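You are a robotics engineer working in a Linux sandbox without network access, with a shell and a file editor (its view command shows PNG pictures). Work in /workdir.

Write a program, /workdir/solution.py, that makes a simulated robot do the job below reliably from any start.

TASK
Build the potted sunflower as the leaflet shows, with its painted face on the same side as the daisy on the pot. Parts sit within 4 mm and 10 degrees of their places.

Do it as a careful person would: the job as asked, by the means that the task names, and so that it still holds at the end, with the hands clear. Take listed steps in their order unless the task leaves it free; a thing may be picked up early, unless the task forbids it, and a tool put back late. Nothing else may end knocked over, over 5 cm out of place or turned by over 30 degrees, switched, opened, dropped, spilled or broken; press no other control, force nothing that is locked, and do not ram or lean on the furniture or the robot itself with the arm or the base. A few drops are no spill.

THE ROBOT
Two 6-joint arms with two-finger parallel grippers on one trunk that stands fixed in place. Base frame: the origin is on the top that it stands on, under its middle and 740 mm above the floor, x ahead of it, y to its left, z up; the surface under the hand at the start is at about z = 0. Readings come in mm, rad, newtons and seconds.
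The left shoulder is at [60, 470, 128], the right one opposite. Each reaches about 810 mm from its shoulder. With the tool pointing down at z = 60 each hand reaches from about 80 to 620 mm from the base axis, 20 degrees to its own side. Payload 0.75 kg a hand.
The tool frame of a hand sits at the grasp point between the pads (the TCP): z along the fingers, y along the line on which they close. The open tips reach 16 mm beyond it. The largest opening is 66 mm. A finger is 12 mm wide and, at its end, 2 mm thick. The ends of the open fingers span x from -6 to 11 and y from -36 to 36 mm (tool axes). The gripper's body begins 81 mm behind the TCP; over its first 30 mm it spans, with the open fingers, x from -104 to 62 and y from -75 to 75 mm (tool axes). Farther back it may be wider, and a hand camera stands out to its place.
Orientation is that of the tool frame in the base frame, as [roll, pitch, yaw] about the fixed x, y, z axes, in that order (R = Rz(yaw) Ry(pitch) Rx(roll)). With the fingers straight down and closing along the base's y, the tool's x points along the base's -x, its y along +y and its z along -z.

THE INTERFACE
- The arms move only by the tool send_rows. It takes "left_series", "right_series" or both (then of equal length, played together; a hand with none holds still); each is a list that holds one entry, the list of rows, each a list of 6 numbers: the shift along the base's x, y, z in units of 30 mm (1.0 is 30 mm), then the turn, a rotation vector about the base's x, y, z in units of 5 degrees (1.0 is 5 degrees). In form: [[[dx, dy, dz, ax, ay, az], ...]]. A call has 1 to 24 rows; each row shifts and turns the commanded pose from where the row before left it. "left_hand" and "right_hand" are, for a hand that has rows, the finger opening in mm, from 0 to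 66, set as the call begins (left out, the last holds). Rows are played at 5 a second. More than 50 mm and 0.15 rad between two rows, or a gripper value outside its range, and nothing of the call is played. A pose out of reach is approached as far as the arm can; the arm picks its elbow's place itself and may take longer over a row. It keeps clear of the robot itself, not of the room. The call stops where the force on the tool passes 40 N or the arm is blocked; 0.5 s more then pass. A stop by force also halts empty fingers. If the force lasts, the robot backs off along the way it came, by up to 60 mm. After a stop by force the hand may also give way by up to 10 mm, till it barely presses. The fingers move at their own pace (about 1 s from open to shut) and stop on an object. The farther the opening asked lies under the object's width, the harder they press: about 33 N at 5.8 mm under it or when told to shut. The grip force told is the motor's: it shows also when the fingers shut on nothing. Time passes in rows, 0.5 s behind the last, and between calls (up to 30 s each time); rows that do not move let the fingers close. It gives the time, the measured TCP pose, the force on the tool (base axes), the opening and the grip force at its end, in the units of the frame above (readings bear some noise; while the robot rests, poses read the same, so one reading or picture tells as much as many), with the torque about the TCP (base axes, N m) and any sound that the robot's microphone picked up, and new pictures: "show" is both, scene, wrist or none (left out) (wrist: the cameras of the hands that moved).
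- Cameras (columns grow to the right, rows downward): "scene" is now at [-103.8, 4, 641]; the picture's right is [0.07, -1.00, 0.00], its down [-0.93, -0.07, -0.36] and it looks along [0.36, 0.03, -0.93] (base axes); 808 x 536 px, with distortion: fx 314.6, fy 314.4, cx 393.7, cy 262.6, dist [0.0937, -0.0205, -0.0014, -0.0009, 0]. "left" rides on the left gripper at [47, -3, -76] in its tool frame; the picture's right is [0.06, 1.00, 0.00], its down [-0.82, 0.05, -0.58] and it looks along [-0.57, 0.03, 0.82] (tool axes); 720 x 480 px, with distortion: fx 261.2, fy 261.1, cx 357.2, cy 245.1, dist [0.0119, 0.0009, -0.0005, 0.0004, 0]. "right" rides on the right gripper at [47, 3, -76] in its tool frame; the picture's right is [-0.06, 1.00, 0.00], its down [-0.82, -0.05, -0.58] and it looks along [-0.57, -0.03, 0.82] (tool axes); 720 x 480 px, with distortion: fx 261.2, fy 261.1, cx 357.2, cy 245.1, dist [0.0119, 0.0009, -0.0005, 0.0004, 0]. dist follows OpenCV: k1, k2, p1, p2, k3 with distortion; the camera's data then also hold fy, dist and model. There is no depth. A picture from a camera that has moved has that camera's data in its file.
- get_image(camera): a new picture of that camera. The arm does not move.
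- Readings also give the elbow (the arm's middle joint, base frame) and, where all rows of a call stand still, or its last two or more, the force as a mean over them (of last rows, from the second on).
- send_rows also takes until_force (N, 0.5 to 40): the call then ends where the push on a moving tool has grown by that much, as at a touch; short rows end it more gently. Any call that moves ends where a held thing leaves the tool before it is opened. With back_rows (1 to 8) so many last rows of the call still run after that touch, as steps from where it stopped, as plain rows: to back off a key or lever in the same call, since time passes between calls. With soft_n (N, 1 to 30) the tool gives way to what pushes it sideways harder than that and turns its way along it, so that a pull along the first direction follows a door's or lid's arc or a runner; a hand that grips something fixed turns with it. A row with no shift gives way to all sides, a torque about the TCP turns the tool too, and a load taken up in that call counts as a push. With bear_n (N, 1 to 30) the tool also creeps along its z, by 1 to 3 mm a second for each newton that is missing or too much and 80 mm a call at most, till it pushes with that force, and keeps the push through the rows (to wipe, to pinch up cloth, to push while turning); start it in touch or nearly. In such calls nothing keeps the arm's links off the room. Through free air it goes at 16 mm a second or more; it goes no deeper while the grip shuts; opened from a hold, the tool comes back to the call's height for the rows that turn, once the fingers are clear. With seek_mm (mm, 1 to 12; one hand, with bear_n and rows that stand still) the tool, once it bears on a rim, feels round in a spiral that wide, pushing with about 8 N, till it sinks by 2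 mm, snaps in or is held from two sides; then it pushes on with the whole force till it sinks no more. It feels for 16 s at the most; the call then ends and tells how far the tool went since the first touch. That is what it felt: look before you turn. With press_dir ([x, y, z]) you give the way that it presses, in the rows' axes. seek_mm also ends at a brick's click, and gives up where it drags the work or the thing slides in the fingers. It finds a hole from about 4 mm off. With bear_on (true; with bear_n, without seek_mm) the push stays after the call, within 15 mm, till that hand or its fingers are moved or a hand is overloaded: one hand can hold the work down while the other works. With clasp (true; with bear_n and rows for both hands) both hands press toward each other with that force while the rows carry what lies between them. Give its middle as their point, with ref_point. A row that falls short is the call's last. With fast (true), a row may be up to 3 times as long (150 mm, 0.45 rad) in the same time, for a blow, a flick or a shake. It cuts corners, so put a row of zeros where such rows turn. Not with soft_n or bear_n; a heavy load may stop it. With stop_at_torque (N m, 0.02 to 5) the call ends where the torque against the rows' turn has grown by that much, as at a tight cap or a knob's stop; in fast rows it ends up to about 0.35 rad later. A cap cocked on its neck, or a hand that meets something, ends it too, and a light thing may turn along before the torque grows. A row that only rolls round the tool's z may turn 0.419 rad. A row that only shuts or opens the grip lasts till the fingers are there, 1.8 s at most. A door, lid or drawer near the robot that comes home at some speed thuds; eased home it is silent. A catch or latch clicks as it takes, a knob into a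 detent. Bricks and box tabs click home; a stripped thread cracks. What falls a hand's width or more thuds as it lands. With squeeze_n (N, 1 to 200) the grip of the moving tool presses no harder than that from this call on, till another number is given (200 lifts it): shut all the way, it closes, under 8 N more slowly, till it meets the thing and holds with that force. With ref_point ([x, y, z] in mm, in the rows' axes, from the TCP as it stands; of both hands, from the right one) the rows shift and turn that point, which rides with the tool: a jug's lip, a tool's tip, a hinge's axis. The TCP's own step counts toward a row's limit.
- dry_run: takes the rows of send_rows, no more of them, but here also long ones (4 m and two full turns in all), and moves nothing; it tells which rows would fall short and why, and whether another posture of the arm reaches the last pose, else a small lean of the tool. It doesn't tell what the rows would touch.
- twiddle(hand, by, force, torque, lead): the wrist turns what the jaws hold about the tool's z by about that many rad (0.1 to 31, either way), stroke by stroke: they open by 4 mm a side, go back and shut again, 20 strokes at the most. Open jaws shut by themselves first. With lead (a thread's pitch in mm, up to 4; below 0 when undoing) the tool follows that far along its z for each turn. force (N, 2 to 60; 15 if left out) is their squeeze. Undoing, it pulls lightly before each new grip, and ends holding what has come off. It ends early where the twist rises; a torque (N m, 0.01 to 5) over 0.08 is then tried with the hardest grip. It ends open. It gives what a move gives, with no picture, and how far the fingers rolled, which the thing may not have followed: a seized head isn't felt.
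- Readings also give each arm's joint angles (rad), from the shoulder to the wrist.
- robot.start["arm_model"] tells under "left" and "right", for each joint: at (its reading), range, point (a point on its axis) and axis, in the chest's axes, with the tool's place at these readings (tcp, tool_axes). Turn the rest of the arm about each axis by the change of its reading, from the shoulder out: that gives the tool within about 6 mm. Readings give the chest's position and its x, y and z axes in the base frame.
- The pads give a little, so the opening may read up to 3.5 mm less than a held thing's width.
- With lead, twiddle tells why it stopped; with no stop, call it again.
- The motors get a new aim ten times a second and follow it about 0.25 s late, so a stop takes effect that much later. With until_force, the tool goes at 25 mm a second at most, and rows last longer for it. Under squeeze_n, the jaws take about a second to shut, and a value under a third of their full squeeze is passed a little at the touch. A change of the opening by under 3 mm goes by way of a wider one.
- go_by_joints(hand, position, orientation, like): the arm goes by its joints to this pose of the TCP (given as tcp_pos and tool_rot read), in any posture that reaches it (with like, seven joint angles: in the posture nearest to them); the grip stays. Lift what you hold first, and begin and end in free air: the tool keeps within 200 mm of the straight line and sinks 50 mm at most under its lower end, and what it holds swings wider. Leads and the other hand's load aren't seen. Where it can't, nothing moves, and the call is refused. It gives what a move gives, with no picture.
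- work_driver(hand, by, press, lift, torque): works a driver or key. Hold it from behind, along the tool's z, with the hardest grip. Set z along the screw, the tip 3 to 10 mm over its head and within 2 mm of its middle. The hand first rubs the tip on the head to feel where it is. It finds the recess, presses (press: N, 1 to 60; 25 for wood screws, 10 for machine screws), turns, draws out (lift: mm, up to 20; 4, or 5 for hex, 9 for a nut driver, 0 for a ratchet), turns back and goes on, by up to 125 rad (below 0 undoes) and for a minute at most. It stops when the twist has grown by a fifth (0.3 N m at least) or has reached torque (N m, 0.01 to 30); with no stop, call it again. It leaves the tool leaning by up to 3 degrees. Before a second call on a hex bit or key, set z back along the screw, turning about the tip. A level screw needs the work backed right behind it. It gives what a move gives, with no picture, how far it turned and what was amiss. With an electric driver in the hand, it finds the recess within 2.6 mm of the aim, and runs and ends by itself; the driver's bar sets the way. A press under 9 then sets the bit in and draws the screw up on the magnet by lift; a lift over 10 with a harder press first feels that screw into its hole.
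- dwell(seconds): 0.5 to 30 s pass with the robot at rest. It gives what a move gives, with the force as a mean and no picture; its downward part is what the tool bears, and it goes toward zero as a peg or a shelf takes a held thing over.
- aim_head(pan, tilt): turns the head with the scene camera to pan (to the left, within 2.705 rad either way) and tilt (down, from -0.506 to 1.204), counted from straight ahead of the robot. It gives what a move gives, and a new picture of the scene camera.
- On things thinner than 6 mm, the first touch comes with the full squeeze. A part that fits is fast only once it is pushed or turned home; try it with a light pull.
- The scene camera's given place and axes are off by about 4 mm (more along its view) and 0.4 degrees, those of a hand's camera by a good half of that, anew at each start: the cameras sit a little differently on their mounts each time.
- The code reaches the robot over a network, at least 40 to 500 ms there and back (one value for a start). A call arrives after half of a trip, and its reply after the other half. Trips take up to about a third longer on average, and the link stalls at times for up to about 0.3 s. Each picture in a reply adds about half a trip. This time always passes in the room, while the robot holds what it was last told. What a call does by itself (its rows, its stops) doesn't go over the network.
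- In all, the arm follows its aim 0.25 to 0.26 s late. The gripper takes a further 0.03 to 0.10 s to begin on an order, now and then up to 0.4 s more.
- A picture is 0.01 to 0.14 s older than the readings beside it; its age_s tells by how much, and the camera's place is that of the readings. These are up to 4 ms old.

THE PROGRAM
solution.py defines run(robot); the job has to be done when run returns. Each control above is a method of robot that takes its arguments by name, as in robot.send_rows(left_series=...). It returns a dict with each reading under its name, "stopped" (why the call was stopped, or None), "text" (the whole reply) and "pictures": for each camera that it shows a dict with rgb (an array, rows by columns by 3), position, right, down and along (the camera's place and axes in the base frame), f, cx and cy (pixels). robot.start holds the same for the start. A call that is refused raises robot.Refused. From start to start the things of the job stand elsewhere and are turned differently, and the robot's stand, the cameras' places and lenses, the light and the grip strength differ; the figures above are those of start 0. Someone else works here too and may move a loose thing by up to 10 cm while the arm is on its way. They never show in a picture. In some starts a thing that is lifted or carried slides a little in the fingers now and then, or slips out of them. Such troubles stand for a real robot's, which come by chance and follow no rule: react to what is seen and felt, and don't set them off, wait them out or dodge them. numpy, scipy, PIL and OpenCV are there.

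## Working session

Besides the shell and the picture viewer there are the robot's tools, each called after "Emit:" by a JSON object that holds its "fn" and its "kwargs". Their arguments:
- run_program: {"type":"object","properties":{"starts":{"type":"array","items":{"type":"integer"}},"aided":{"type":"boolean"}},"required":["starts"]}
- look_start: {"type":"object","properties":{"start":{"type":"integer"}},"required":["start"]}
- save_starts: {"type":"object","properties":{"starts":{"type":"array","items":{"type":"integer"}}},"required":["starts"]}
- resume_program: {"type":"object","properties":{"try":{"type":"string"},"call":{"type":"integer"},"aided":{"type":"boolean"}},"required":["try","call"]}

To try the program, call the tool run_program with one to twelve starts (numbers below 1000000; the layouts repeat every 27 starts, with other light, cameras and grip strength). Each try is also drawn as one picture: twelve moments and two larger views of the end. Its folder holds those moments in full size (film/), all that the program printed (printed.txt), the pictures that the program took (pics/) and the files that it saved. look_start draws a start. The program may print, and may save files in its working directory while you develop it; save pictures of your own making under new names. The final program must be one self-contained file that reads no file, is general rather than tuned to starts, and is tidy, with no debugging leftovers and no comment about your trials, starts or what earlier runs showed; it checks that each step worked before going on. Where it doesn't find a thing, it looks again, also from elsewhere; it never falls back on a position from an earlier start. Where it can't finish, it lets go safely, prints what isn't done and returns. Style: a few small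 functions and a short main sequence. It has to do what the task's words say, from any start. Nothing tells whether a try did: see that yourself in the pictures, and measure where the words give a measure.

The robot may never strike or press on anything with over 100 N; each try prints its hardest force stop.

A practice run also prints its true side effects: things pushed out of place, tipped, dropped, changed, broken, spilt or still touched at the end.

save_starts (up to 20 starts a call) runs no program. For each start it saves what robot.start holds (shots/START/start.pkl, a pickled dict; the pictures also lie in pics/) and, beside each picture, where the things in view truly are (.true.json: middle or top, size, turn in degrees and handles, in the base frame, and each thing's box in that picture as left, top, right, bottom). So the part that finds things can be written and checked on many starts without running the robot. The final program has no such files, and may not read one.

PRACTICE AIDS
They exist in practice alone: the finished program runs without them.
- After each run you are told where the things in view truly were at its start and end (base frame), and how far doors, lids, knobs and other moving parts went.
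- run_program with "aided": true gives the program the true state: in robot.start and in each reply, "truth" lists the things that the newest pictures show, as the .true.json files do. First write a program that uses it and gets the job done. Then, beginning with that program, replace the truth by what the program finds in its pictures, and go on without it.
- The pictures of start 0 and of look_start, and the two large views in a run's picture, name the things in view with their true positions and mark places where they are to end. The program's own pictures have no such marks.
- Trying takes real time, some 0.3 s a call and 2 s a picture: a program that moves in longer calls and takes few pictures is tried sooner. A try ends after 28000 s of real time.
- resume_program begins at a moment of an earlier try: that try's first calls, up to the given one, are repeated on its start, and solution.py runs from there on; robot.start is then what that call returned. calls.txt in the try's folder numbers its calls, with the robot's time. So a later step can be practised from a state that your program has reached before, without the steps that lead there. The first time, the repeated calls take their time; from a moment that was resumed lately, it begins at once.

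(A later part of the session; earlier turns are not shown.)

```bash
cd /workdir && for d in runs/014_start*; do grep "fit measure_pot" $d/log.txt | tail -1 | cut -c1-330; done; grep -E "TRUTH daisy|survey|!!|daisy_turn" runs/014_start1/log.txt | head -12 | cut -c1-200; grep -h "TRUTH" runs/014_start1/log.txt | grep -c pot
```

```text
[49 157s] fit measure_pot ['hand', 'pot'] 227/291 146/168 191/192 216/219 185/193 248/259 182/198 230/240 192/199 247/271 158/173 194/202 217/226 205/218 260/261 193/219 228/236 213/226 [-0.  -0.  -1.1 -0.4  0.2  0. ] [-0.4  0.5 -0.4 -1.3  2.4 -2.5] [-0.2  0.4  0.   0.9 -0.5 -3.3] [-0.1  0.3 -0.7  1.5 -0.2 -4.1] [-0.   0.1 -0.  
[113 363s] fit measure_pot ['hand', 'pot'] 267/290 138/166 169/198 187/200 196/217 242/246 196/213 196/218 211/212 242/285 136/151 174/185 193/208 178/192 256/257 188/206 199/219 188/198 [ 0.   0.  -0.1 -0.1 -2.6  0. ] [ 2.8  0.4 -0.7 -1.7 -1.  -2.8] [-0.   0.1 -0.2 -1.3  0.6 -1.9] [ 1.3  0.6 -0.5 -3.3  1.2  3.3] [ 0.  -0.3  0.2
[48 158s] fit measure_pot ['hand', 'pot'] 193/277 154/175 180/186 170/192 179/186 258/259 164/216 227/244 204/209 257/284 165/177 179/191 221/226 181/185 249/252 199/215 214/229 191/201 [ 0.   0.  -0.3 -0.2  0.5  0. ] [ 0.2 -0.3 -0.3  0.8 -0.5  2. ] [ 0.2 -0.1 -0.   0.1  0.9  2.6] [ 0.4  0.4  0.2 -1.1 -0.6  1.6] [ 0.2 -0.1 -0.  
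[51 164s] fit measure_pot ['hand', 'pot'] 232/289 147/165 164/187 217/226 166/172 241/251 168/184 188/218 180/191 249/286 149/167 168/195 189/205 191/203 252/260 204/223 192/228 178/191 [-0.  -0.   0.6  0.1  1.   0. ] [ 1.1  0.4 -0.6 -1.  -2.2 -0.9] [ 0.2  0.1  0.1 -1.9  0.5 -5.1] [-0.6  0.4 -0.2 -1.6  1.9 -0.2] [ 0.  -0.1  0.1 
[43 140s] fit measure_pot ['hand', 'pot'] 220/267 154/174 164/183 216/219 197/212 246/250 217/233 208/239 196/206 238/282 144/170 176/183 204/216 185/199 250/251 171/194 200/223 169/176 [ 0.   0.  -0.  -0.1  0.1  0. ] [-2.1 -0.3 -0.8  2.1  2.5 -0.6] [-0.   0.3 -0.1  0.5 -0.3  5.1] [-0.8 -0.2  0.2  2.5 -1.8 -0.2] [ 0.2 -0.1  0.1 
[47 174s] fit measure_pot ['hand', 'pot'] 257/282 146/172 170/188 224/230 169/178 251/256 195/199 220/226 182/196 252/274 151/181 165/177 203/208 192/204 247/257 168/189 238/241 188/191 [ 0.   0.  -0.7  0.1 -0.4  0. ] [ 0.9  0.2 -0.  -1.3  1.3  2.2] [-0.1  0.4  0.1  1.9 -0.2  0.6] [ 0.4  0.1  0.2 -0.8  1.6 -1.1] [ 0.1  0.  -0.2 
[52 180s] fit measure_pot ['hand', 'pot'] 245/270 145/167 189/196 216/216 169/184 266/269 188/213 212/236 187/192 215/249 165/176 192/194 219/225 182/189 236/237 181/201 248/248 165/193 [ 0.   0.  -1.1 -0.1  0.1 -0. ] [-0.9 -0.2  0.   2.2 -1.3 -3.1] [ 0.1  0.1 -0.3  2.6  4.   4.6] [-0.  -0.2 -0.2  0.  -1.4  3.3] [-0.4  0.1  0.1 
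[47 156s] fit measure_pot ['hand', 'pot'] 213/289 144/168 163/165 218/227 177/182 257/258 175/214 238/240 189/198 263/291 147/173 190/198 198/206 184/210 255/256 165/172 179/208 182/187 [-0.   0.  -0.1  0.1  0.1 -0. ] [ 0.4  0.2 -0.4  1.1 -1.5  1.7] [-0.2  0.   0.1  1.7 -1.5 -0.6] [ 1.   0.8 -0.1 -3.7 -0.6 -1.4] [-0.2 -0.4 -0.1 
[1 1s] survey [] 1.7s  leaflet[ 2.6 -5.  -0.5]y1.0t0.0/0
[4 12s] survey [] 7.7s  leaflet[ 2.9 -5.  -0.5]y1.0t0.0/0 pot[ 3.1 -4.7  2.1]y83.0t0.0/0 disc[  0.4 -10.2   0. ]y0.0t0.0/93 leaves[ 3.7 -5.4 -5.4]y179.0t0.0/0 stem[ 4.7 -4.2  0. ]y80.0t0.0/0 clip[ 7.2
[18 66s]    TRUTH daisy pot [124.0, 54.0, 36.0] -83.0 0 -> [135.0, 134.0, 36.0] -83.0 0
[28 94s] !! measure_pot Trouble('the pot is not where it was seen')
[28 94s] !! prepare Trouble('the pot is not where it was seen')
[29 95s] survey [] 2.0s  leaflet[ 3.  -5.1 -0.5]y1.0t0.0/0 pot[ -7.9 -84.7   2.1]y83.0t0.0/0 disc[  0.4 -10.2   0. ]y0.0t0.0/93 leaves[ 3.7 -5.4 -5.4]y179.0t0.0/0 stem[ 4.7 -4.2  0. ]y80.0t0.0/0 clip[
[30 98s] survey [] 6.3s  leaflet[ 3.  -5.1 -0.5]y1.0t0.0/0 pot[ 4.3 -5.5  2.1]y83.0t0.0/0 disc[  0.4 -10.5   0. ]y0.0t0.0/93 leaves[ 3.7 -5.4 -5.4]y179.0t0.0/0 stem[ 4.6 -4.3  0. ]y80.0t0.0/0 clip[ 7.
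[72 233s] !! measure_pot Trouble('the pot is not where it was seen')
[72 233s] !! prepare Trouble('the pot is not where it was seen')
[73 234s] survey [] 1.6s  leaflet[ 3.2 -5.  -0.5]y1.0t0.0/0 pot[ 4.3 -5.5  2.1]y83.0t0.0/0 disc[  0.4 -10.5   0. ]y0.0t0.0/93 leaves[ 3.7 -5.4 -5.4]y179.0t0.0/0 stem[ 4.6 -4.3  0. ]y80.0t0.0/0 clip[ 7
[74 237s] survey [] 6.7s  leaflet[ 2.9 -5.1 -0.5]y1.0t0.0/0 pot[ 4.1 -5.5  2. ]y83.0t0.0/0 disc[  0.4 -10.6   0. ]y0.0t0.0/93 leaves[ 3.7 -5.4 -5.4]y179.0t0.0/0 stem[ 4.6 -4.2  0. ]y80.0t0.0/0 clip[ 7
[113 363s] daisy_turn [] 0.2s -84
1
```

```bash
cd /workdir; ls; wc -l src/*.py; cat tools/build.sh; cat src/a_geo.py src/b_shapes.py
```

```text
__pycache__
dev
pics
runs
shots
solution.py
src
start0
tmp
tools
   89 src/a_geo.py
   50 src/b_shapes.py
  272 src/c_see.py
  126 src/d_arm.py
  204 src/e_plan.py
  187 src/f_find.py
  263 src/g_build.py
 1191 total
#!/bin/bash
cd /workdir; cat src/*.py > solution.py; for f in "$@"; do echo >> solution.py; cat $f >> solution.py; done; python -m py_compile solution.py && wc -l solution.py
"""Builds the potted sunflower: stem into the pot, leaves and clip onto the stem, disc into the clip.

The hands lie some degrees off their readings, so each arm first calibrates itself on the pot. Every
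pose then comes from fitting the outlines of simple solids to the pictures. Lengths are in mm.
"""
import collections
import itertools
import math
import operator

import cv2
import numpy as np
from numpy.linalg import inv, norm
from scipy.ndimage import gaussian_filter1d
from scipy.spatial import ConvexHull, cKDTree
from scipy.spatial.distance import cdist
from scipy.spatial.transform import Rotation

# ---------------------------------------------------------------- poses and solids

X, Y, Z = np.eye(3)
REST = np.zeros(3)
first = operator.itemgetter(0)


def pose(turn=REST, shift=REST):
    """A 4 x 4 pose from a rotation vector in degrees and a shift."""
    matrix = np.eye(4)
    matrix[:3, :3] = cv2.Rodrigues(np.radians(np.asarray(turn, float)))[0]
    matrix[:3, 3] = shift
    return matrix


def framed(axes, origin):
    return pose(Rotation.from_matrix(np.transpose(axes)).as_rotvec(degrees=True), origin)


def turn_of(matrix):
    return np.degrees(cv2.Rodrigues(matrix[:3, :3])[0][:, 0])


def gap(goal, now):
    """The turn (degrees) and the shift that lead from one pose to another, in base axes."""
    return np.r_[turn_of(goal @ inv(now)), goal[:3, 3] - now[:3, 3]]


def moved(matrix, points):
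    return np.asarray(points) @ matrix[:3, :3].T + matrix[:3, 3]


def lifted(matrix, height):
    return pose(shift=height * Z) @ matrix


def tilt_of(matrix):
    return np.degrees(np.arccos(np.clip(matrix[2, 2], -1, 1)))


def yaw_of(matrix):
    return np.degrees(np.arctan2(matrix[1, 0] - matrix[0, 1], matrix[0, 0] + matrix[1, 1]))


def block(xs, ys, zs, bevel=0.0):
    """The corners of a box whose edges are cut back by the bevel."""
    corners = np.array(list(itertools.product(xs, ys, zs)), float)
    inward = bevel * np.sign(corners.mean(0) - corners)
    return np.unique(np.vstack([corners + inward * (1 - axis) for axis in np.eye(3)]), axis=0)


def lathe(*rings, sides=40):
    """The corners of a round solid given as (radius, height) pairs."""
    angles = np.arange(sides) * 2 * np.pi / sides
    return np.vstack([np.c_[r * np.cos(angles), r * np.sin(angles), np.full(sides, z)] for r, z in rings])


def skin(shape, spacing):
    """Points spread over a shape's surface."""
    points = []
    for _, _, corners in shape:
        for a, b, c in corners[ConvexHull(corners, qhull_options="QJ").simplices]:
            parts = int(max(norm(a - b), norm(a - c), norm(b - c)) / spacing) + 1
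            u, v = np.tril_indices(parts + 1)
            points.append(a + (np.outer(u - v, b - a) + np.outer(v, c - a)) / parts)
    points = np.vstack([corners for _, _, corners in shape] + points)
    return points[np.unique(np.round(points / spacing) @ [1, 1e3, 1e6], return_index=True)[1]]


class Trouble(Exception):
    """A step did not work."""


# ---------------------------------------------------------------- the things' shapes
# A shape lists convex solids as (layer, tint, corners). In a picture a higher layer hides a lower one;
# a solid without a tint is only an obstacle. Every part stands on its origin with the leaves' plane
# along x and the daisy's side toward -y; the disc has its origin in its middle.

def blade(side):
    widths = {0: 2, 0.05: 5.1, 0.13: 9.2, 0.25: 12.8, 0.4: 14.3, 0.55: 14, 0.7: 10.6, 0.85: 6.6, 1: 1.3}
    return np.array([[side * (11 + 54.9 * along - 0.39 * skin), edge * width, 5.9 + 24.2 * along + 0.92 * skin]
                     for along, width in widths.items() for edge in (-1, 1) for skin in (-1.25, 1.25)])


def drawing(points):
    return moved(pose(61 * X, (0, -96.5, 3)), np.c_[np.array(points)[:, :2], np.zeros(len(points))])


def square(half, *heights):
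    return block((-half, half), (-half, half), heights)


POT = [(2, "clay", lathe((51.6, 58.6), (53.1, 74.6), (51.8, 76.1), sides=48)),
       (2, "clay", lathe((37.9, 0), (38.9, 1.5), (48.3, 58))), (3, "dark", square(5.45, 71.6))]
STEM = [(4, "green", square(4.95, 0, 150)), (4, "green", lathe((11, 60), (11, 62), sides=24))]
LEAVES = [(4, "green", lathe((10.7, 0), (11.9, 1.2), (11.9, 17.7), (10.7, 18.9), sides=24)),
          (4, "green", blade(1)), (4, "green", blade(-1)), (5, "dark", square(5.37, 18.9))]
CLIP = [(4, "green", block((-19.7, 19.7), (-7.7, 7.7), (19, 41), bevel=1.4)),
        (4, "green", lathe((11.7, 0), (12.9, 1.2), (12.9, 18.5), (11.7, 19.7), sides=24))]
DISC = [(6, "any", moved(pose(90 * X), lathe((60, -0.6), (60, 0.6), sides=60)))]
BOARD = [(0, None, square(22, 9, 39)), (0, None, block((-145, 45), (-155, 45), (0, 9)))]
HOLDER = [(0, None, block((-65, 65), (-35, 35), (0, 32)))]
LEAFLET = [(1, "dark", drawing([(side * x - 151, y) for side in (-1, 1) for x, y in ((18, 151), (31, 157), (46, 224), (22, 236))])),
           (1, "dark", drawing(lathe((52.7, 0), sides=20) + (125.5, 66.9, 0))),
           (0, None, np.vstack([block((-210, 210), (-97, 97), [0]), block((-210, 210), [48], [265])]))]
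SHOULDERS = [(0, None, lathe((110, 0), (70, 80), (55, 165)) + (60, y, 0)) for y in (-470, 470)]
MAST = [(0, None, lathe((48, 0), (36, 140))), (0, None, np.vstack([lathe((24, 90)), lathe((24, 570)) - 162 * X]))]

FINGER = np.vstack([block((-0.95, 8.94), (-0.2, 1.7), [15.5]), block((-27.1, 26), [7.15], [-54.2]),
                    block((-27.1, 22.4), [32.5], [-54.2])])
KNUCKLE = block((-27, 33), (6, 30), (-75, -55))
HAND = [(9, None, corners) for corners in (
    block((-28, 30), (-75, 75), (-115, -78)), block((-108, -28), (-28, 28), (-135, -80)),
    block((30, 62), (-14, 14), (-100, -62)), lathe((42, -115), (48, -235), sides=12))]
PAD = np.array([3.5, 0, 8])       # the middle of the grip in the tool frame
CAMERA = np.array([47, 0, -76])


def fingers(opening):
    return [(layer, tint, (corners + Y * opening / 2) * [1, side, 1])
            for side in (-1, 1) for layer, tint, corners in ((8, "dark", FINGER), (9, None, KNUCKLE))]
```

```bash
cd /workdir; cat src/c_see.py
```

```text
# ---------------------------------------------------------------- seeing

class Guess:
    """Six unknown numbers, expected to lie within their spread of zero."""

    def __init__(self, spread):
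        self.spread, self.value = np.array(spread, float), np.zeros(6)

    def pose(self):
        return pose(self.value[:3], self.value[3:])


def loose(degrees, millimetres):
    return Guess([degrees] * 3 + [millimetres] * 3)


class Thing:
    """A shape with a pose in the base frame or, while an arm holds it, in that arm's tool frame."""

    def __init__(self, shape, frame, arm=None):
        self.shape, self.frame, self.arm, self.guess, self.cloud = shape, frame, arm, loose(0.01, 0.01), None
        self.middle = shape[0][2].mean(0)

    def local(self):
        """The pose with the guess, which turns a held thing about the pads and any other about its middle."""
        if self.arm:
            return pose(shift=PAD) @ self.guess.pose() @ pose(shift=-PAD) @ self.frame
        return self.frame @ pose(shift=self.middle) @ self.guess.pose() @ pose(shift=-self.middle)

    def pose(self, reading=None):
        return self.arm.tool(reading) @ self.local() if self.arm else self.local()

    def centre(self):
        return moved(self.pose(), self.middle)

    def doubt(self, guess):
        """Takes the pose found so far as the start of a new guess."""
        self.frame, self.guess = self.local(), guess
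        return guess

    def points(self):
        if self.cloud is None:
            self.cloud = skin(self.shape, 4 if self.shape[0][0] > 1 else 7)
        return self.cloud


class Shot:
    """One picture with the readings that go with it."""

    def __init__(self, picture, reading, arms, arm=None):
        self.lens, self.reading, self.arm = picture, reading, arm
        self.told = framed([picture["right"], picture["down"], picture["along"]], picture["position"])
        self.slack = loose(0.1, 0.4)
        self.hands = [Thing(fingers(each.read("grip_width", reading)) + HAND * (each is not arm), pose(), each) for each in arms]
        self.rgb = picture["rgb"].astype(np.float32)
        smooth = cv2.GaussianBlur(self.rgb, (0, 0), 0.8)
        red, green, blue = cv2.split(smooth)
        self.tints = {
            "green": np.clip(((green - np.maximum(red, blue)) / (green + 25) - 0.05) / 0.15, 0, 1),
            "clay": np.clip(((red - green) / (red + 25) - 0.13) / 0.12, 0, 1),
            "yellow": np.clip(((2 * green - red - blue) / (green + 25) - 0.12) / 0.15, 0, 1) * (red > green),
            "dark": -np.log((red + green + blue) / 3 + 15) / 0.8,
            "any": np.log(smooth + 15) / 0.8,
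        }

    def camera(self):
        if not self.arm:
            return self.told @ self.slack.pose()
        return self.arm.amend(self.reading) @ self.told @ self.arm.mount.pose() @ self.slack.pose()

    def relative(self, thing):
        """A thing's pose in the camera's frame; what rides on the same hand is spared the slack."""
        seen = inv(self.camera()) @ thing.pose(self.reading)
        return self.slack.pose() @ seen if self.arm and thing.arm is self.arm else seen

    def project(self, points):
        """Pixels of points in the camera's frame."""
        flat = points[..., :2] / np.maximum(points[..., 2:], 2)
        x, y = flat[..., :1], flat[..., 1:]
        k1, k2, p1, p2, _ = self.lens["dist"]
        r2 = np.minimum(x * x + y * y, 3)
        bent = flat * (1 + k1 * r2 + k2 * r2 * r2 + 2 * (p2 * x + p1 * y) * (r2 < 3)) + r2 * [p2, p1]
        return bent * [self.lens["f"], self.lens["fy"]] + [self.lens["cx"], self.lens["cy"]]

    def pixels(self, points):
        return self.project(moved(inv(self.camera()), points))

    def ground(self, pixels, height):
        """Where the rays through these pixels cross a level plane."""
        lens = np.array([[self.lens["f"], 0, self.lens["cx"]], [0, self.lens["fy"], self.lens["cy"]], [0, 0, 1]])
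        flat = cv2.undistortPoints(np.array(pixels, float).reshape(-1, 1, 2), lens, np.array(self.lens["dist"], float))
        camera = self.camera()
        rays = np.c_[flat[:, 0], np.ones(len(flat))] @ camera[:3, :3].T
        return camera[:3, 3] + rays * (height - camera[2, 3]) / np.minimum(rays[:, 2:], -1e-3)


def sample(image, pixels, how=cv2.INTER_LINEAR):
    return cv2.remap(image, pixels.astype(np.float32), None, how, borderMode=cv2.BORDER_REPLICATE)


def contrast(inside, outside):
    """How much a tint falls off, or how much a full colour changes."""
    return inside - outside if inside.ndim == 2 else norm(inside - outside, axis=2)


def rim(corners):
    """Those corners of a solid (camera's frame) that make its outline, in their order."""
    corners = corners[corners[:, 2] > 3]
    if len(corners) < 3:
        return corners[:0]
    return corners[cv2.convexHull(np.float32(300 * corners[:, :2] / corners[:, 2:]), returnPoints=False)[:, 0]]


def layers(shot, things):
    """A picture of which layer is uppermost at each pixel."""
    image = np.zeros(shot.rgb.shape[:2], np.uint8)
    solids = [(layer, moved(seen, corners)) for thing in dict.fromkeys([*things, *shot.hands]) for seen in [shot.relative(thing)]
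              for layer, _, corners in thing.shape]
    for layer, corners in sorted(solids, key=lambda solid: solid[0]):
        ring = rim(corners)
        if layer and len(ring):
            cv2.fillConvexPoly(image, np.int32(shot.project(ring) * 8), layer, shift=3)
    image[:2] = image[-2:] = image[:, :2] = image[:, -2:] = 255
    return image


def outline(shot, thing, mask, spacing=2.5):
    """Yields for each solid its tint and the points, pixels and outward normals of its visible outline."""
    seen = shot.relative(thing)
    for layer, tint, corners in thing.shape:
        ring = rim(moved(seen, corners))
        if not tint or len(ring) < 3:
            continue
        ring = np.vstack([ring, ring[:1]])
        steps = np.diff(shot.project(ring), axis=0)
        lengths = norm(steps, axis=1) + 1e-9
        ends = np.cumsum(lengths)
        along = np.arange(spacing / 2, ends[-1], max(spacing, ends[-1] / 250))
        if len(along) < 3:
            continue
        side = np.searchsorted(ends, along)
        back = ((ends[side] - along) / lengths[side])[:, None]
        points = back * ring[side] + (1 - back) * ring[side + 1]
        pixels, normals = shot.project(points), steps[side, ::-1] * [1, -1] / lengths[side, None]
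        near = sample(mask, pixels[:, None] + normals[:, None] * [[-1], [1.8], [3]], cv2.INTER_NEAREST)
        free = (near[:, 0] <= layer) & (near[:, 1:] < layer).all(1)
        if free.any():
            yield tint, points[free], pixels[free], normals[free]


def find_edges(shot, tint, pixels, normals, reach):
    """How far along each normal the tint ends, and whether such an edge is there at all."""
    steps = np.arange(-reach - 1.5, reach + 2)
    profile = sample(shot.tints[tint], pixels[:, None] + normals[:, None] * steps[:, None])
    drops = contrast(profile[:, :-3], profile[:, 3:])
    places = steps[:-3] + 1.5
    best = np.argmax(np.minimum(drops, 1.2) * np.exp(-0.5 * (places / reach) ** 2), axis=1)
    offsets, fine = places[best], np.arange(-2, 2.1, 0.5)
    for _ in range(2):
        colours = sample(shot.rgb, pixels[:, None] + normals[:, None] * (offsets[:, None] + fine)[..., None])
        change = ((colours[:, 2:] - colours[:, :-2]) ** 2).sum(2) ** 2 + 1e-6
        offsets = offsets + change @ fine[1:-1] / change.sum(1)
    return offsets, drops[np.arange(len(best)), best] > 0.3


def measure(shot, thing, mask, reach):
    """The outline's misfit in pixels, its slope by a small motion in the camera's frame, and what was found."""
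    found = [(points, normals, *find_edges(shot, tint, pixels, normals, reach))
             for tint, points, pixels, normals in outline(shot, thing, mask)]
    if not found:
        return np.zeros(0), np.zeros((0, 6)), np.zeros(0, bool)
    points, normals, offsets, there = map(np.concatenate, zip(*found))
    slope = np.c_[normals, -(normals * points[:, :2]).sum(1) / points[:, 2]] * shot.lens["f"] / points[:, 2:]
    return offsets, np.c_[np.cross(points, slope), slope], there


def leverage(shot, thing, guesses):
    """How the thing moves in the camera's frame with each unknown number."""
    before, result = inv(shot.relative(thing)), np.zeros((6, 6 * len(guesses)))
    used = [shot.slack, thing.guess] + [g for arm in (shot.arm, thing.arm) if arm for g in (arm.offsets, arm.mount)]
    for index, guess in enumerate(guesses):
        for axis in range(6 * (guess in used)):
            guess.value[axis] += 1e-4
            step = shot.relative(thing) @ before
            guess.value[axis] -= 1e-4
            result[:, 6 * index + axis] = np.r_[step[2, 1], step[0, 2], step[1, 0], step[:3, 3]] / 1e-4
    return result


def fit(sights, guesses, others=(), reaches=(6, 4, 3, 2, 2)):
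    """Adjusts the guesses till each (shot, thing) pair's outline lies on the edges in the picture.

    Returns for each pair how many outline points are in view and how many of them lie on an edge.
    """
    shots = list(dict.fromkeys(shot for shot, _ in sights))
    things = list(dict.fromkeys([thing for _, thing in sights] + list(others)))
    guesses = list(guesses) + [shot.slack for shot in shots]
    spread = np.concatenate([guess.spread for guess in guesses] + [np.full(len(sights), 0.3)])
    for reach in reaches:
        masks = {shot: layers(shot, things) for shot in shots}
        rows, misfits, counts = [], [], []
        for (shot, thing), swell in zip(sights, np.eye(len(sights))):
            offsets, slopes, there = measure(shot, thing, masks[shot], reach)
            rows.append(np.c_[slopes[there] @ leverage(shot, thing, guesses), np.tile(swell, (there.sum(), 1))])
            misfits.append(offsets[there])
            counts.append((len(offsets), np.sum(there & (abs(offsets) < 1.2))))
        rows, misfits = np.vstack(rows), np.concatenate(misfits)
        values = np.concatenate([guess.value for guess in guesses] + [np.zeros(len(sights))])
        step = np.zeros(len(values))
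        for scale in np.geomspace(reach, max(0.5, reach / 8), 5):
            weighted = rows.T / (1 + ((misfits - rows @ step) / scale) ** 2) ** 2 / max(0.6, scale / 2) ** 2
            step = np.linalg.solve(weighted @ rows + np.diag(spread ** -2.0), weighted @ misfits - values / spread ** 2)
        for guess, change in zip(guesses, step[:6 * len(guesses)].reshape(-1, 6)):
            guess.value += change
    return np.array(counts)


def slide(shot, thing, mask, reach, stride=2.0):
    """Slides the outline over the picture; returns the best match (0 to 1) and its shift in pixels."""
    grid = np.arange(-(reach // stride), reach // stride + 1) * stride
    shifts = np.stack(np.meshgrid(grid, grid), -1).reshape(-1, 2)
    score, count = np.zeros(len(shifts)), 0
    for tint, _, pixels, normals in outline(shot, thing, mask, spacing=1.5 * stride):
        inside, outside = (sample(shot.tints[tint], (pixels + side * stride * normals)[:, None] + shifts) for side in (-0.8, 1.1))
        score += np.clip(contrast(inside, outside), -0.3, 1).sum(0)
        count += len(pixels)
    best = np.argmax(score - 1e-3 * norm(shifts, axis=1))
    return score[best] / max(count, 10), shifts[best]


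def aim(shot, thing, reach):
    """Turns the camera's slack so that the thing's outline comes to lie where it matches best."""
    score, shift = slide(shot, thing, layers(shot, [thing]), reach)
    centre = moved(shot.relative(thing), thing.middle)
    before = centre / centre[2]
    after = before + np.r_[shift / shot.lens["f"], 0]
    shot.slack.value[:3] += np.degrees(np.cross(after / norm(after), before / norm(before)))
    return score


def candidates(shot, shape, tint, rests, known):
    """The poses of a shape that explain the patches of its tint, with their scores, the best first."""
    taken = cv2.dilate(layers(shot, [thing for thing in known if thing.shape is not LEAFLET]), np.ones((3, 3))) > 0
    patches = cv2.morphologyEx(np.uint8((shot.tints[tint] > 0.5) & ~taken), cv2.MORPH_CLOSE, np.ones((5, 5)))
    _, _, boxes, middles = cv2.connectedComponentsWithStats(patches)
    found = []
    for rest, yaws in rests:
        if any(score > 0.8 for score, _ in found):
            break
        thing = Thing(shape, rest)
        level = thing.centre()[2]
        for (_, _, width, height, area), middle in zip(boxes[1:], middles[1:]):
            spot = shot.ground(middle, level)[0]
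            scale = shot.lens["f"] / norm(spot - shot.camera()[:3, 3])
            if area < 150 * scale ** 2 or not on_bench(spot, known):
                continue
            stride, tried = max(2, 3 * scale), []
            for yaw in yaws:
                thing.frame = pose(yaw * Z) @ rest
                thing.frame[:3, 3] += spot - thing.centre()
                score, shift = slide(shot, thing, layers(shot, [thing]), max(width, height) / 3 + 2 * stride, stride)
                tried.append((score, pose(shift=shot.ground(middle + shift, level)[0] - spot) @ thing.frame))
            found.append(max(tried, key=first))
    return sorted(found, key=first, reverse=True)


def on_bench(spot, known):
    """Whether a spot lies between the arms and not behind the leaflet."""
    hidden = any(abs(x) < 215 and y > -92 for thing in known if thing.shape is LEAFLET for x, y, _ in [moved(inv(thing.pose()), spot)])
    return -100 < spot[0] < 600 and abs(spot[1]) < 520 and not hidden
```

```bash
cd /workdir; cat src/d_arm.py src/e_plan.py
```

```text
# ---------------------------------------------------------------- the arms

def swing(about_z, about_y):
    cz, sz, cy, sy = math.cos(about_z), math.sin(about_z), math.cos(about_y), math.sin(about_y)
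    return np.array([[cz * cy, -sz, cz * sy], [sz * cy, cz, sz * sy], [-sy, 0, cy]])


class Arm:
    """One arm: its kinematics, the errors of its readings and its plain motions."""
    JOINTS = [0, 1, 3, 4, 5, 6]
    LOWEST = np.array([-2.2, -0.9, 0.5, -2.6, 0.3, -2.9])
    HIGHEST = np.array([2.2, 1.1, 2.85, 2.6, 2.1, 2.9])
    UPPER_ARM, FOREARM, HAND = np.array([59.55, 0, 300]), 300, 199.75

    def __init__(self, bench, side):
        start = bench.robot.start
        model = start["arm_model"][side]
        self.bench, self.side = bench, side
        self.shoulder = np.add(model["point"][1], start["chest position"])
        self.signs = np.where([1, 0, 0, 1, 0, 1], np.sign(model["axis"][0][2]), 1)
        self.offsets, self.mount = Guess([1.2, 1.2, 1.2, 3, 3, 3]), loose(0.3, 2.5)
        self.unknown, self.command = [self.offsets, self.mount], self.joints()

    def read(self, name, reading=None):
        return (reading or self.bench.reading)[f"{self.side}_{name}"]

    def joints(self, reading=None):
        return np.array(self.read("joint angles", reading))[self.JOINTS]

    def chain(self, joints):
        """The tool's pose, the joints' axes, and the elbow and wrist, for angles without errors."""
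        waist, shoulder, elbow, twist, bend, roll = joints * self.signs
        upper, fore, tool = swing(waist, shoulder), swing(waist, shoulder + elbow), np.eye(4)
        hand, middle = fore @ swing(twist, bend), self.shoulder + upper @ self.UPPER_ARM
        wrist = middle + self.FOREARM * fore[:, 2]
        tool[:3, :3], tool[:3, 3] = hand @ swing(roll, 0), wrist + self.HAND * hand[:, 2]
        return tool, np.array([Z, upper[:, 1], upper[:, 1], fore[:, 2], hand[:, 1], hand[:, 2]]), middle, wrist

    def posture(self, joints):
        """The same, as it truly is when the motors read these angles."""
        return self.chain(joints + np.radians(self.offsets.value))

    def true(self, joints):
        return self.posture(joints)[0]

    def amend(self, reading=None):
        """Turns a pose as it is read into the true one."""
        joints = self.joints(reading)
        return self.true(joints) @ inv(self.chain(joints)[0])

    def tool(self, reading=None):
        roll, pitch, yaw = self.read("tool_rot", reading)
        told = pose(np.degrees(roll) * X, self.read("tcp_pos", reading))
        told[:3, :3] = swing(yaw, pitch) @ told[:3, :3]
        return self.amend(reading) @ told

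    def toward(self, goal, joints, now=None):
        """The change of the joints that takes the tool to a pose nearby."""
        tool, axes, elbow, wrist = self.posture(joints)
        levers = tool[:3, 3] - [self.shoulder, self.shoulder, elbow, wrist, wrist, wrist]
        slopes = np.c_[np.degrees(axes), np.cross(axes, levers)] * self.signs[:, None]
        return np.linalg.solve(slopes @ slopes.T + np.eye(6), slopes @ gap(goal, tool if now is None else now))

    def solve(self, goal):
        """The joint angles that bring the tool to a pose, or None."""
        x, y, z = reach = goal[:3, 3] - self.HAND * goal[:3, 2] - self.shoulder
        upper, crook, far = norm(self.UPPER_ARM), math.atan2(self.UPPER_ARM[0], self.UPPER_ARM[2]), norm(reach)
        if not 100 < far < upper + self.FOREARM:
            return None
        waist, elbow = math.atan2(y, x), math.acos((far ** 2 - upper ** 2 - self.FOREARM ** 2) / (2 * upper * self.FOREARM))
        shoulder = math.atan2(math.hypot(x, y), z) - math.asin(self.FOREARM * math.sin(elbow) / far)
        hand = swing(waist, shoulder + elbow).T @ goal[:3, :3]
        joints = np.array([waist, shoulder - crook, elbow + crook, math.atan2(hand[1, 2], hand[0, 2]),
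                           math.acos(np.clip(hand[2, 2], -1, 1)), math.atan2(hand[2, 1], -hand[2, 0])])
        joints = joints * self.signs - np.radians(self.offsets.value)
        return joints if np.all((joints > self.LOWEST) & (joints < self.HIGHEST)) else None

    def send(self, commands, opening=None):
        """Plays commanded joint angles, a row for each."""
        poses = [self.chain(joints)[0] for joints in [self.command, *commands]]
        rows = [(np.roll(gap(b, a), 3) / [30, 30, 30, 5, 5, 5]).tolist() for a, b in zip(poses, poses[1:])]
        grip = {} if opening is None else {self.side + "_hand": opening}
        for index in range(0, len(rows), 24):
            self.bench.call("send_rows", **{self.side + "_series": [rows[index:index + 24]]}, **grip)
        self.command = commands[-1]

    def grip(self, opening):
        self.send([self.command] * 6, opening)

    def follow(self, corners, pace=40):
        """Goes through these joint angles, at so many mm a row."""
        commands = [self.command]
        for corner in corners:
            way = np.linspace(commands[-1], corner, 9)
            poses = [self.chain(joints)[0] for joints in way]
            steps = np.array([gap(b, a) for a, b in zip(poses, poses[1:])])
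            rows = 8 * max(norm(steps[:, 3:], axis=1).max(), 5 * norm(steps[:, :3], axis=1).max()) / pace
            commands += [*np.linspace(way[0], corner, int(rows) + 2)[1:], corner]
        self.send(commands[1:])

    def glide(self, goal, stride, resistance=9):
        """Goes straight to a pose in strides, making up for the lag; False if something holds it back."""
        last = self.tool()
        way, calm = gap(goal, last), np.array(self.read("force"))
        strides = int(max(norm(way[3:]), 3 * norm(way[:3])) / stride) + 1
        for _ in range(strides):
            ahead = pose(way[:3] / strides) @ last
            ahead[:3, 3] = last[:3, 3] + way[3:] / strides
            step = self.toward(ahead, self.joints(), last) + 0.5 * self.toward(last, self.joints(), self.tool())
            self.send([self.command + step])
            last = ahead
            behind, push = np.array([gap(last, self.tool())[3:], calm - self.read("force")]) @ way[3:]
            if behind > 2 * norm(way[3:]) and push > resistance * norm(way[3:]):
                return False
        return True

    def settle(self, goal, across=0.9, along=1.8):
        """Creeps up on a pose; the joints stick and slip, so it stops as soon as it is near enough."""
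        for tries in range(10):
            miss = gap(goal, self.tool()) / (1 + tries / 10)
            if norm(miss[3:5]) < across and abs(miss[5]) < along and norm(miss[:3]) < 1:
                return
            gain = np.clip(norm(miss[3:]) / 8, 0.45, 0.8)
            self.send([self.command + gain * self.toward(goal, self.joints(), self.tool())])


# ---------------------------------------------------------------- moving among the things

OPEN = 66
FINGER_SKIN, HAND_SKIN = skin(fingers(0)[2:], 4), skin(HAND, 10)
LIMB_SKIN = skin([(0, None, block(*[(-40, 40)] * 3, bevel=20))], 18)


class Bench:
    """The robot, and what is known of the things in front of it."""

    def __init__(self, robot):
        self.robot, self.reading, self.dice = robot, robot.start, np.random.default_rng(0)
        self.arms = self.left, self.right = Arm(self, "left"), Arm(self, "right")
        self.things, self.built = {"robot": Thing(MAST + SHOULDERS, pose())}, []
        self.walls = np.array([680, 595])      # the walls stand beyond these x and y
        self.head = loose(0.4, 4)              # how the head's camera lies off its reading
        self.steady = True                     # whether the pot is known to be where it was measured

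    def other(self, arm):
        return self.left if arm is self.right else self.right

    def load(self, arm):
        return [thing for thing in self.things.values() if thing.arm is arm]

    def call(self, control, **arguments):
        """Calls the robot and keeps its readings; a call that is cut short is trouble."""
        try:
            self.reading = getattr(self.robot, control)(**arguments)
        except self.robot.Refused as refusal:
            raise Trouble(f"a call was refused: {refusal}") from refusal
        if self.reading["stopped"] or "out of reach" in self.reading["text"]:
            for arm in self.arms:
                arm.command = arm.joints()
            raise Trouble(self.reading["stopped"] or "a pose was out of reach")

    def shoot(self, *arms):
        """A picture from the camera of each of these hands."""
        self.call("send_rows", **{arm.side + "_series": [[[0] * 6]] for arm in arms}, show="wrist")
        return [Shot(self.reading["pictures"][arm.side], self.reading, self.arms, arm) for arm in arms]

    def overview(self):
        self.call("aim_head", pan=0.0, tilt=1.1)
        shot = Shot(self.reading["pictures"]["scene"], self.reading, self.arms)
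        shot.slack = self.head
        return shot


def hand_points(bench, arm, opening=None):
    """Points of an arm's load, fingers and hand, in its tool frame."""
    apart = Y * (arm.read("grip_width") if opening is None else opening) / 2
    return np.vstack([moved(thing.local(), thing.points()) for thing in bench.load(arm)]
                     + [(FINGER_SKIN + apart) * [1, side, 1] for side in (-1, 1)] + [HAND_SKIN])


def bulk(bench, arm, joints):
    """Points of a whole arm at these joint angles."""
    tool, _, elbow, wrist = arm.posture(joints)
    limbs = np.vstack([np.linspace(arm.shoulder, elbow, 6), np.linspace(elbow, wrist, 6)])
    return np.vstack([moved(tool, hand_points(bench, arm))] + [LIMB_SKIN + limb for limb in limbs])


class Room:
    """What one arm has to keep clear of: the things, and the other arm where it is and where it is bound."""
    ALONG = np.linspace(0, 1, 8)[:, None]

    def __init__(self, bench, arm, opening=None, without=(), bound=()):
        other, self.arm, self.walls = bench.other(arm), arm, bench.walls
        things = [thing for thing in bench.things.values() if not thing.arm and thing not in without]
        self.tree = cKDTree(np.vstack([moved(thing.pose(), thing.points()) for thing in things]
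                                      + [bulk(bench, other, joints) for joints in [other.joints(), *bound]]),
                            leafsize=32, compact_nodes=False, balanced_tree=False)
        self.hand = hand_points(bench, arm, opening)
        self.body = np.arange(len(self.hand)) >= len(self.hand) - len(HAND_SKIN)
        self.cells, self.cell_of = np.unique(np.round(self.hand / 20) * 20, axis=0, return_inverse=True)

    def distances(self, points, limit):
        return np.minimum(self.tree.query(points, distance_upper_bound=limit)[0], points[:, 2] + 3)

    def clearance(self, joints, enough=20, fine=1.0):
        """The arm's least distance from anything, up to enough; that of the fingers and their load counts fine times."""
        tool, axes, elbow, wrist = self.arm.posture(joints)
        cells, (x, y, _), upper = moved(tool, self.cells), axes[1], elbow - self.arm.shoulder
        near = (self.distances(cells, enough + 24) < enough + 24)[self.cell_of.ravel()]
        hand = self.distances(moved(tool, self.hand[near]), enough + 6)
        heel = elbow[1] + 0.2 * x * upper[2] + 38 * abs(y) + 12      # the back corner of the upper arm
        return min(np.where(self.body[near], hand - 6, hand * fine).min(initial=enough),
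                   self.distances(elbow + self.ALONG * (wrist - elbow), enough + 48).min() - 48,
                   cdist(cells, elbow - self.ALONG * upper).min() - 65,
                   (self.walls - cells[:, :2]).min() - 10, 5 * (self.walls[1] - heel),
                   (wrist - self.arm.shoulder) @ [y, -x, 0] - 110)

    def rise(self, joints):
        """The joint angles straight above these at which the arm is clear, or as high as it reaches."""
        tool = self.arm.true(joints)
        for height in range(10, 160, 10):
            higher = self.arm.solve(lifted(tool, height))
            if higher is None or height > 35 and self.clearance(joints) > 17:
                break
            joints = higher
        return joints

    def comfort(self, tool, headroom=35):
        """How much room the arm has, from things and from its joints' limits, on its way down to a pose."""
        way = [self.arm.solve(lifted(tool, height)) for height in np.linspace(0, headroom, 3)]
        if any(joints is None for joints in way):
            return -1
        limits = 3 + 80 * min(np.min(way - Arm.LOWEST), np.min(Arm.HIGHEST - way))
        return min(limits, *(self.clearance(joints, 16, 2.5) for joints in way))


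def span(a, b):
    """About how far the hand sweeps between two sets of joint angles."""
    return norm((a - b) * [550, 550, 400, 230, 230, 110], axis=-1)


def route(bench, room, goal, margin, trials):
    """Joint angles that lead to the goal clear of everything, or None; ways are grown from both ends."""
    arm, ends = room.arm, np.array([room.arm.joints(), goal])
    tight, trees = [room.clearance(end, margin + 2) - 2 for end in ends], [[[end]] for end in ends]

    def clear(a, b):
        way = bench.dice.permutation(np.linspace(a, b, int(span(a, b) / 15) + 2))
        return all(room.clearance(joints, margin) >= min(margin, *(tight + 0.15 * span(ends, joints))) for joints in way)

    for trial in range(trials):
        own, others = trees[trial % 2], trees[1 - trial % 2]
        way = own[bench.dice.integers(len(own))]
        if trial:
            tool, (up, back) = arm.true(way[-1]), bench.dice.uniform(-30, 110, 2).clip(0)
            via = way[-1] + arm.toward(lifted(tool @ pose(shift=-back * Z), up), way[-1])
            way = way + [np.clip(bench.dice.normal(via, min(0.2, 0.005 * trial)), Arm.LOWEST, Arm.HIGHEST)]
            if not clear(*way[-2:]):
                continue
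            own.append(way)
        for other in sorted(others, key=lambda other: span(other[-1], way[-1]))[:2]:
            if clear(way[-1], other[-1]):
                corners = other + way[::-1] if trial % 2 else way + other[::-1]
                for index in range(len(corners) - 2, 0, -1):
                    if clear(corners[index - 1], corners[index + 1]):
                        del corners[index]
                return corners[1:]
    return None


def travel(bench, arm, goal):
    """Takes the arm to these joint angles."""
    room = Room(bench, arm)
    corners = goal is not None and (route(bench, room, goal, 20, 300) or route(bench, room, goal, 10, 500))
    if not corners:
        raise Trouble(f"the {arm.side} arm finds no clear way")
    arm.follow(corners)


def withdraw(bench, arm):
    """Lifts the hand straight out from among the things, gently at first if it holds something."""
    top = arm.true(Room(bench, arm).rise(arm.joints()))
    if bench.load(arm) and not arm.glide(lifted(arm.tool(), min(28, gap(top, arm.tool())[5])), 6, 22):
        raise Trouble(f"the {arm.side} hand is held down")
    arm.glide(top, 15, 22)
    if not bench.load(arm):
        arm.grip(OPEN)


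def upright(heading, lean, point):
    """A tool pose with the fingers down, swung by the lean toward the heading."""
    return pose(heading * Z, point) @ pose((180 - lean) * Y)


def park(bench, arm):
    """Takes the arm out of the way and out of the head's view of the things."""
    goal = arm.solve(upright(0, 0, (310, np.sign(arm.shoulder[1]) * 440, 290)))
    if span(goal, arm.joints()) > 60:
        travel(bench, arm, goal)


def park_both(bench):
    for arm in sorted(bench.arms, key=lambda arm: len(bench.load(arm))):
        park(bench, arm)


def look(bench, arm, point, distance, elevation, seen=(), margin=15, toward=None, rolled=0, bound=()):
    """Takes a picture of a point from about this distance and elevation, from another side than before."""
    room, staying, wishes, ways = Room(bench, arm), Room(bench, arm, bound=bound), [], 0
    sides = [shot.camera()[:2, 3] - point[:2] for shot in seen]
    for _ in range(700):
        heading, roll = bench.dice.uniform(-180, 180, 2)
        farther, steeper = abs(bench.dice.normal(0, 55)), bench.dice.normal(0, 14)
        ray = pose(heading * Z, point) @ pose((90 + elevation + steeper) * Y) @ pose(roll * Z, (0, 0, -distance - farther))
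        apart = [abs((heading - np.degrees(np.arctan2(-y, -x)) + 180) % 360 - 180) for x, y in sides]
        cost = farther / 40 + abs(steeper) / 12 + abs(roll - rolled) / 120 - min([80] + [min(a, 200 - a) for a in apart]) / 20
        if toward is not None:
            cost += abs((heading - toward + 180) % 360 - 180) / 25
        wishes.append((cost, ray))
    for _, ray in sorted(wishes, key=first):
        joints = arm.solve(ray @ pose(20 * Y) @ pose(shift=-CAMERA))
        sight = np.linspace(ray[:3, 3], point, 12)[:7]
        if ways < 8 and joints is not None and staying.clearance(joints, margin) >= margin and room.distances(sight, 16).min() > 15:
            corners, ways = route(bench, room, joints, margin + 5, 80), ways + 1
            if corners:
                arm.follow(corners)
                return bench.shoot(arm)[0]
    raise Trouble(f"the {arm.side} hand finds no place to look from")
```

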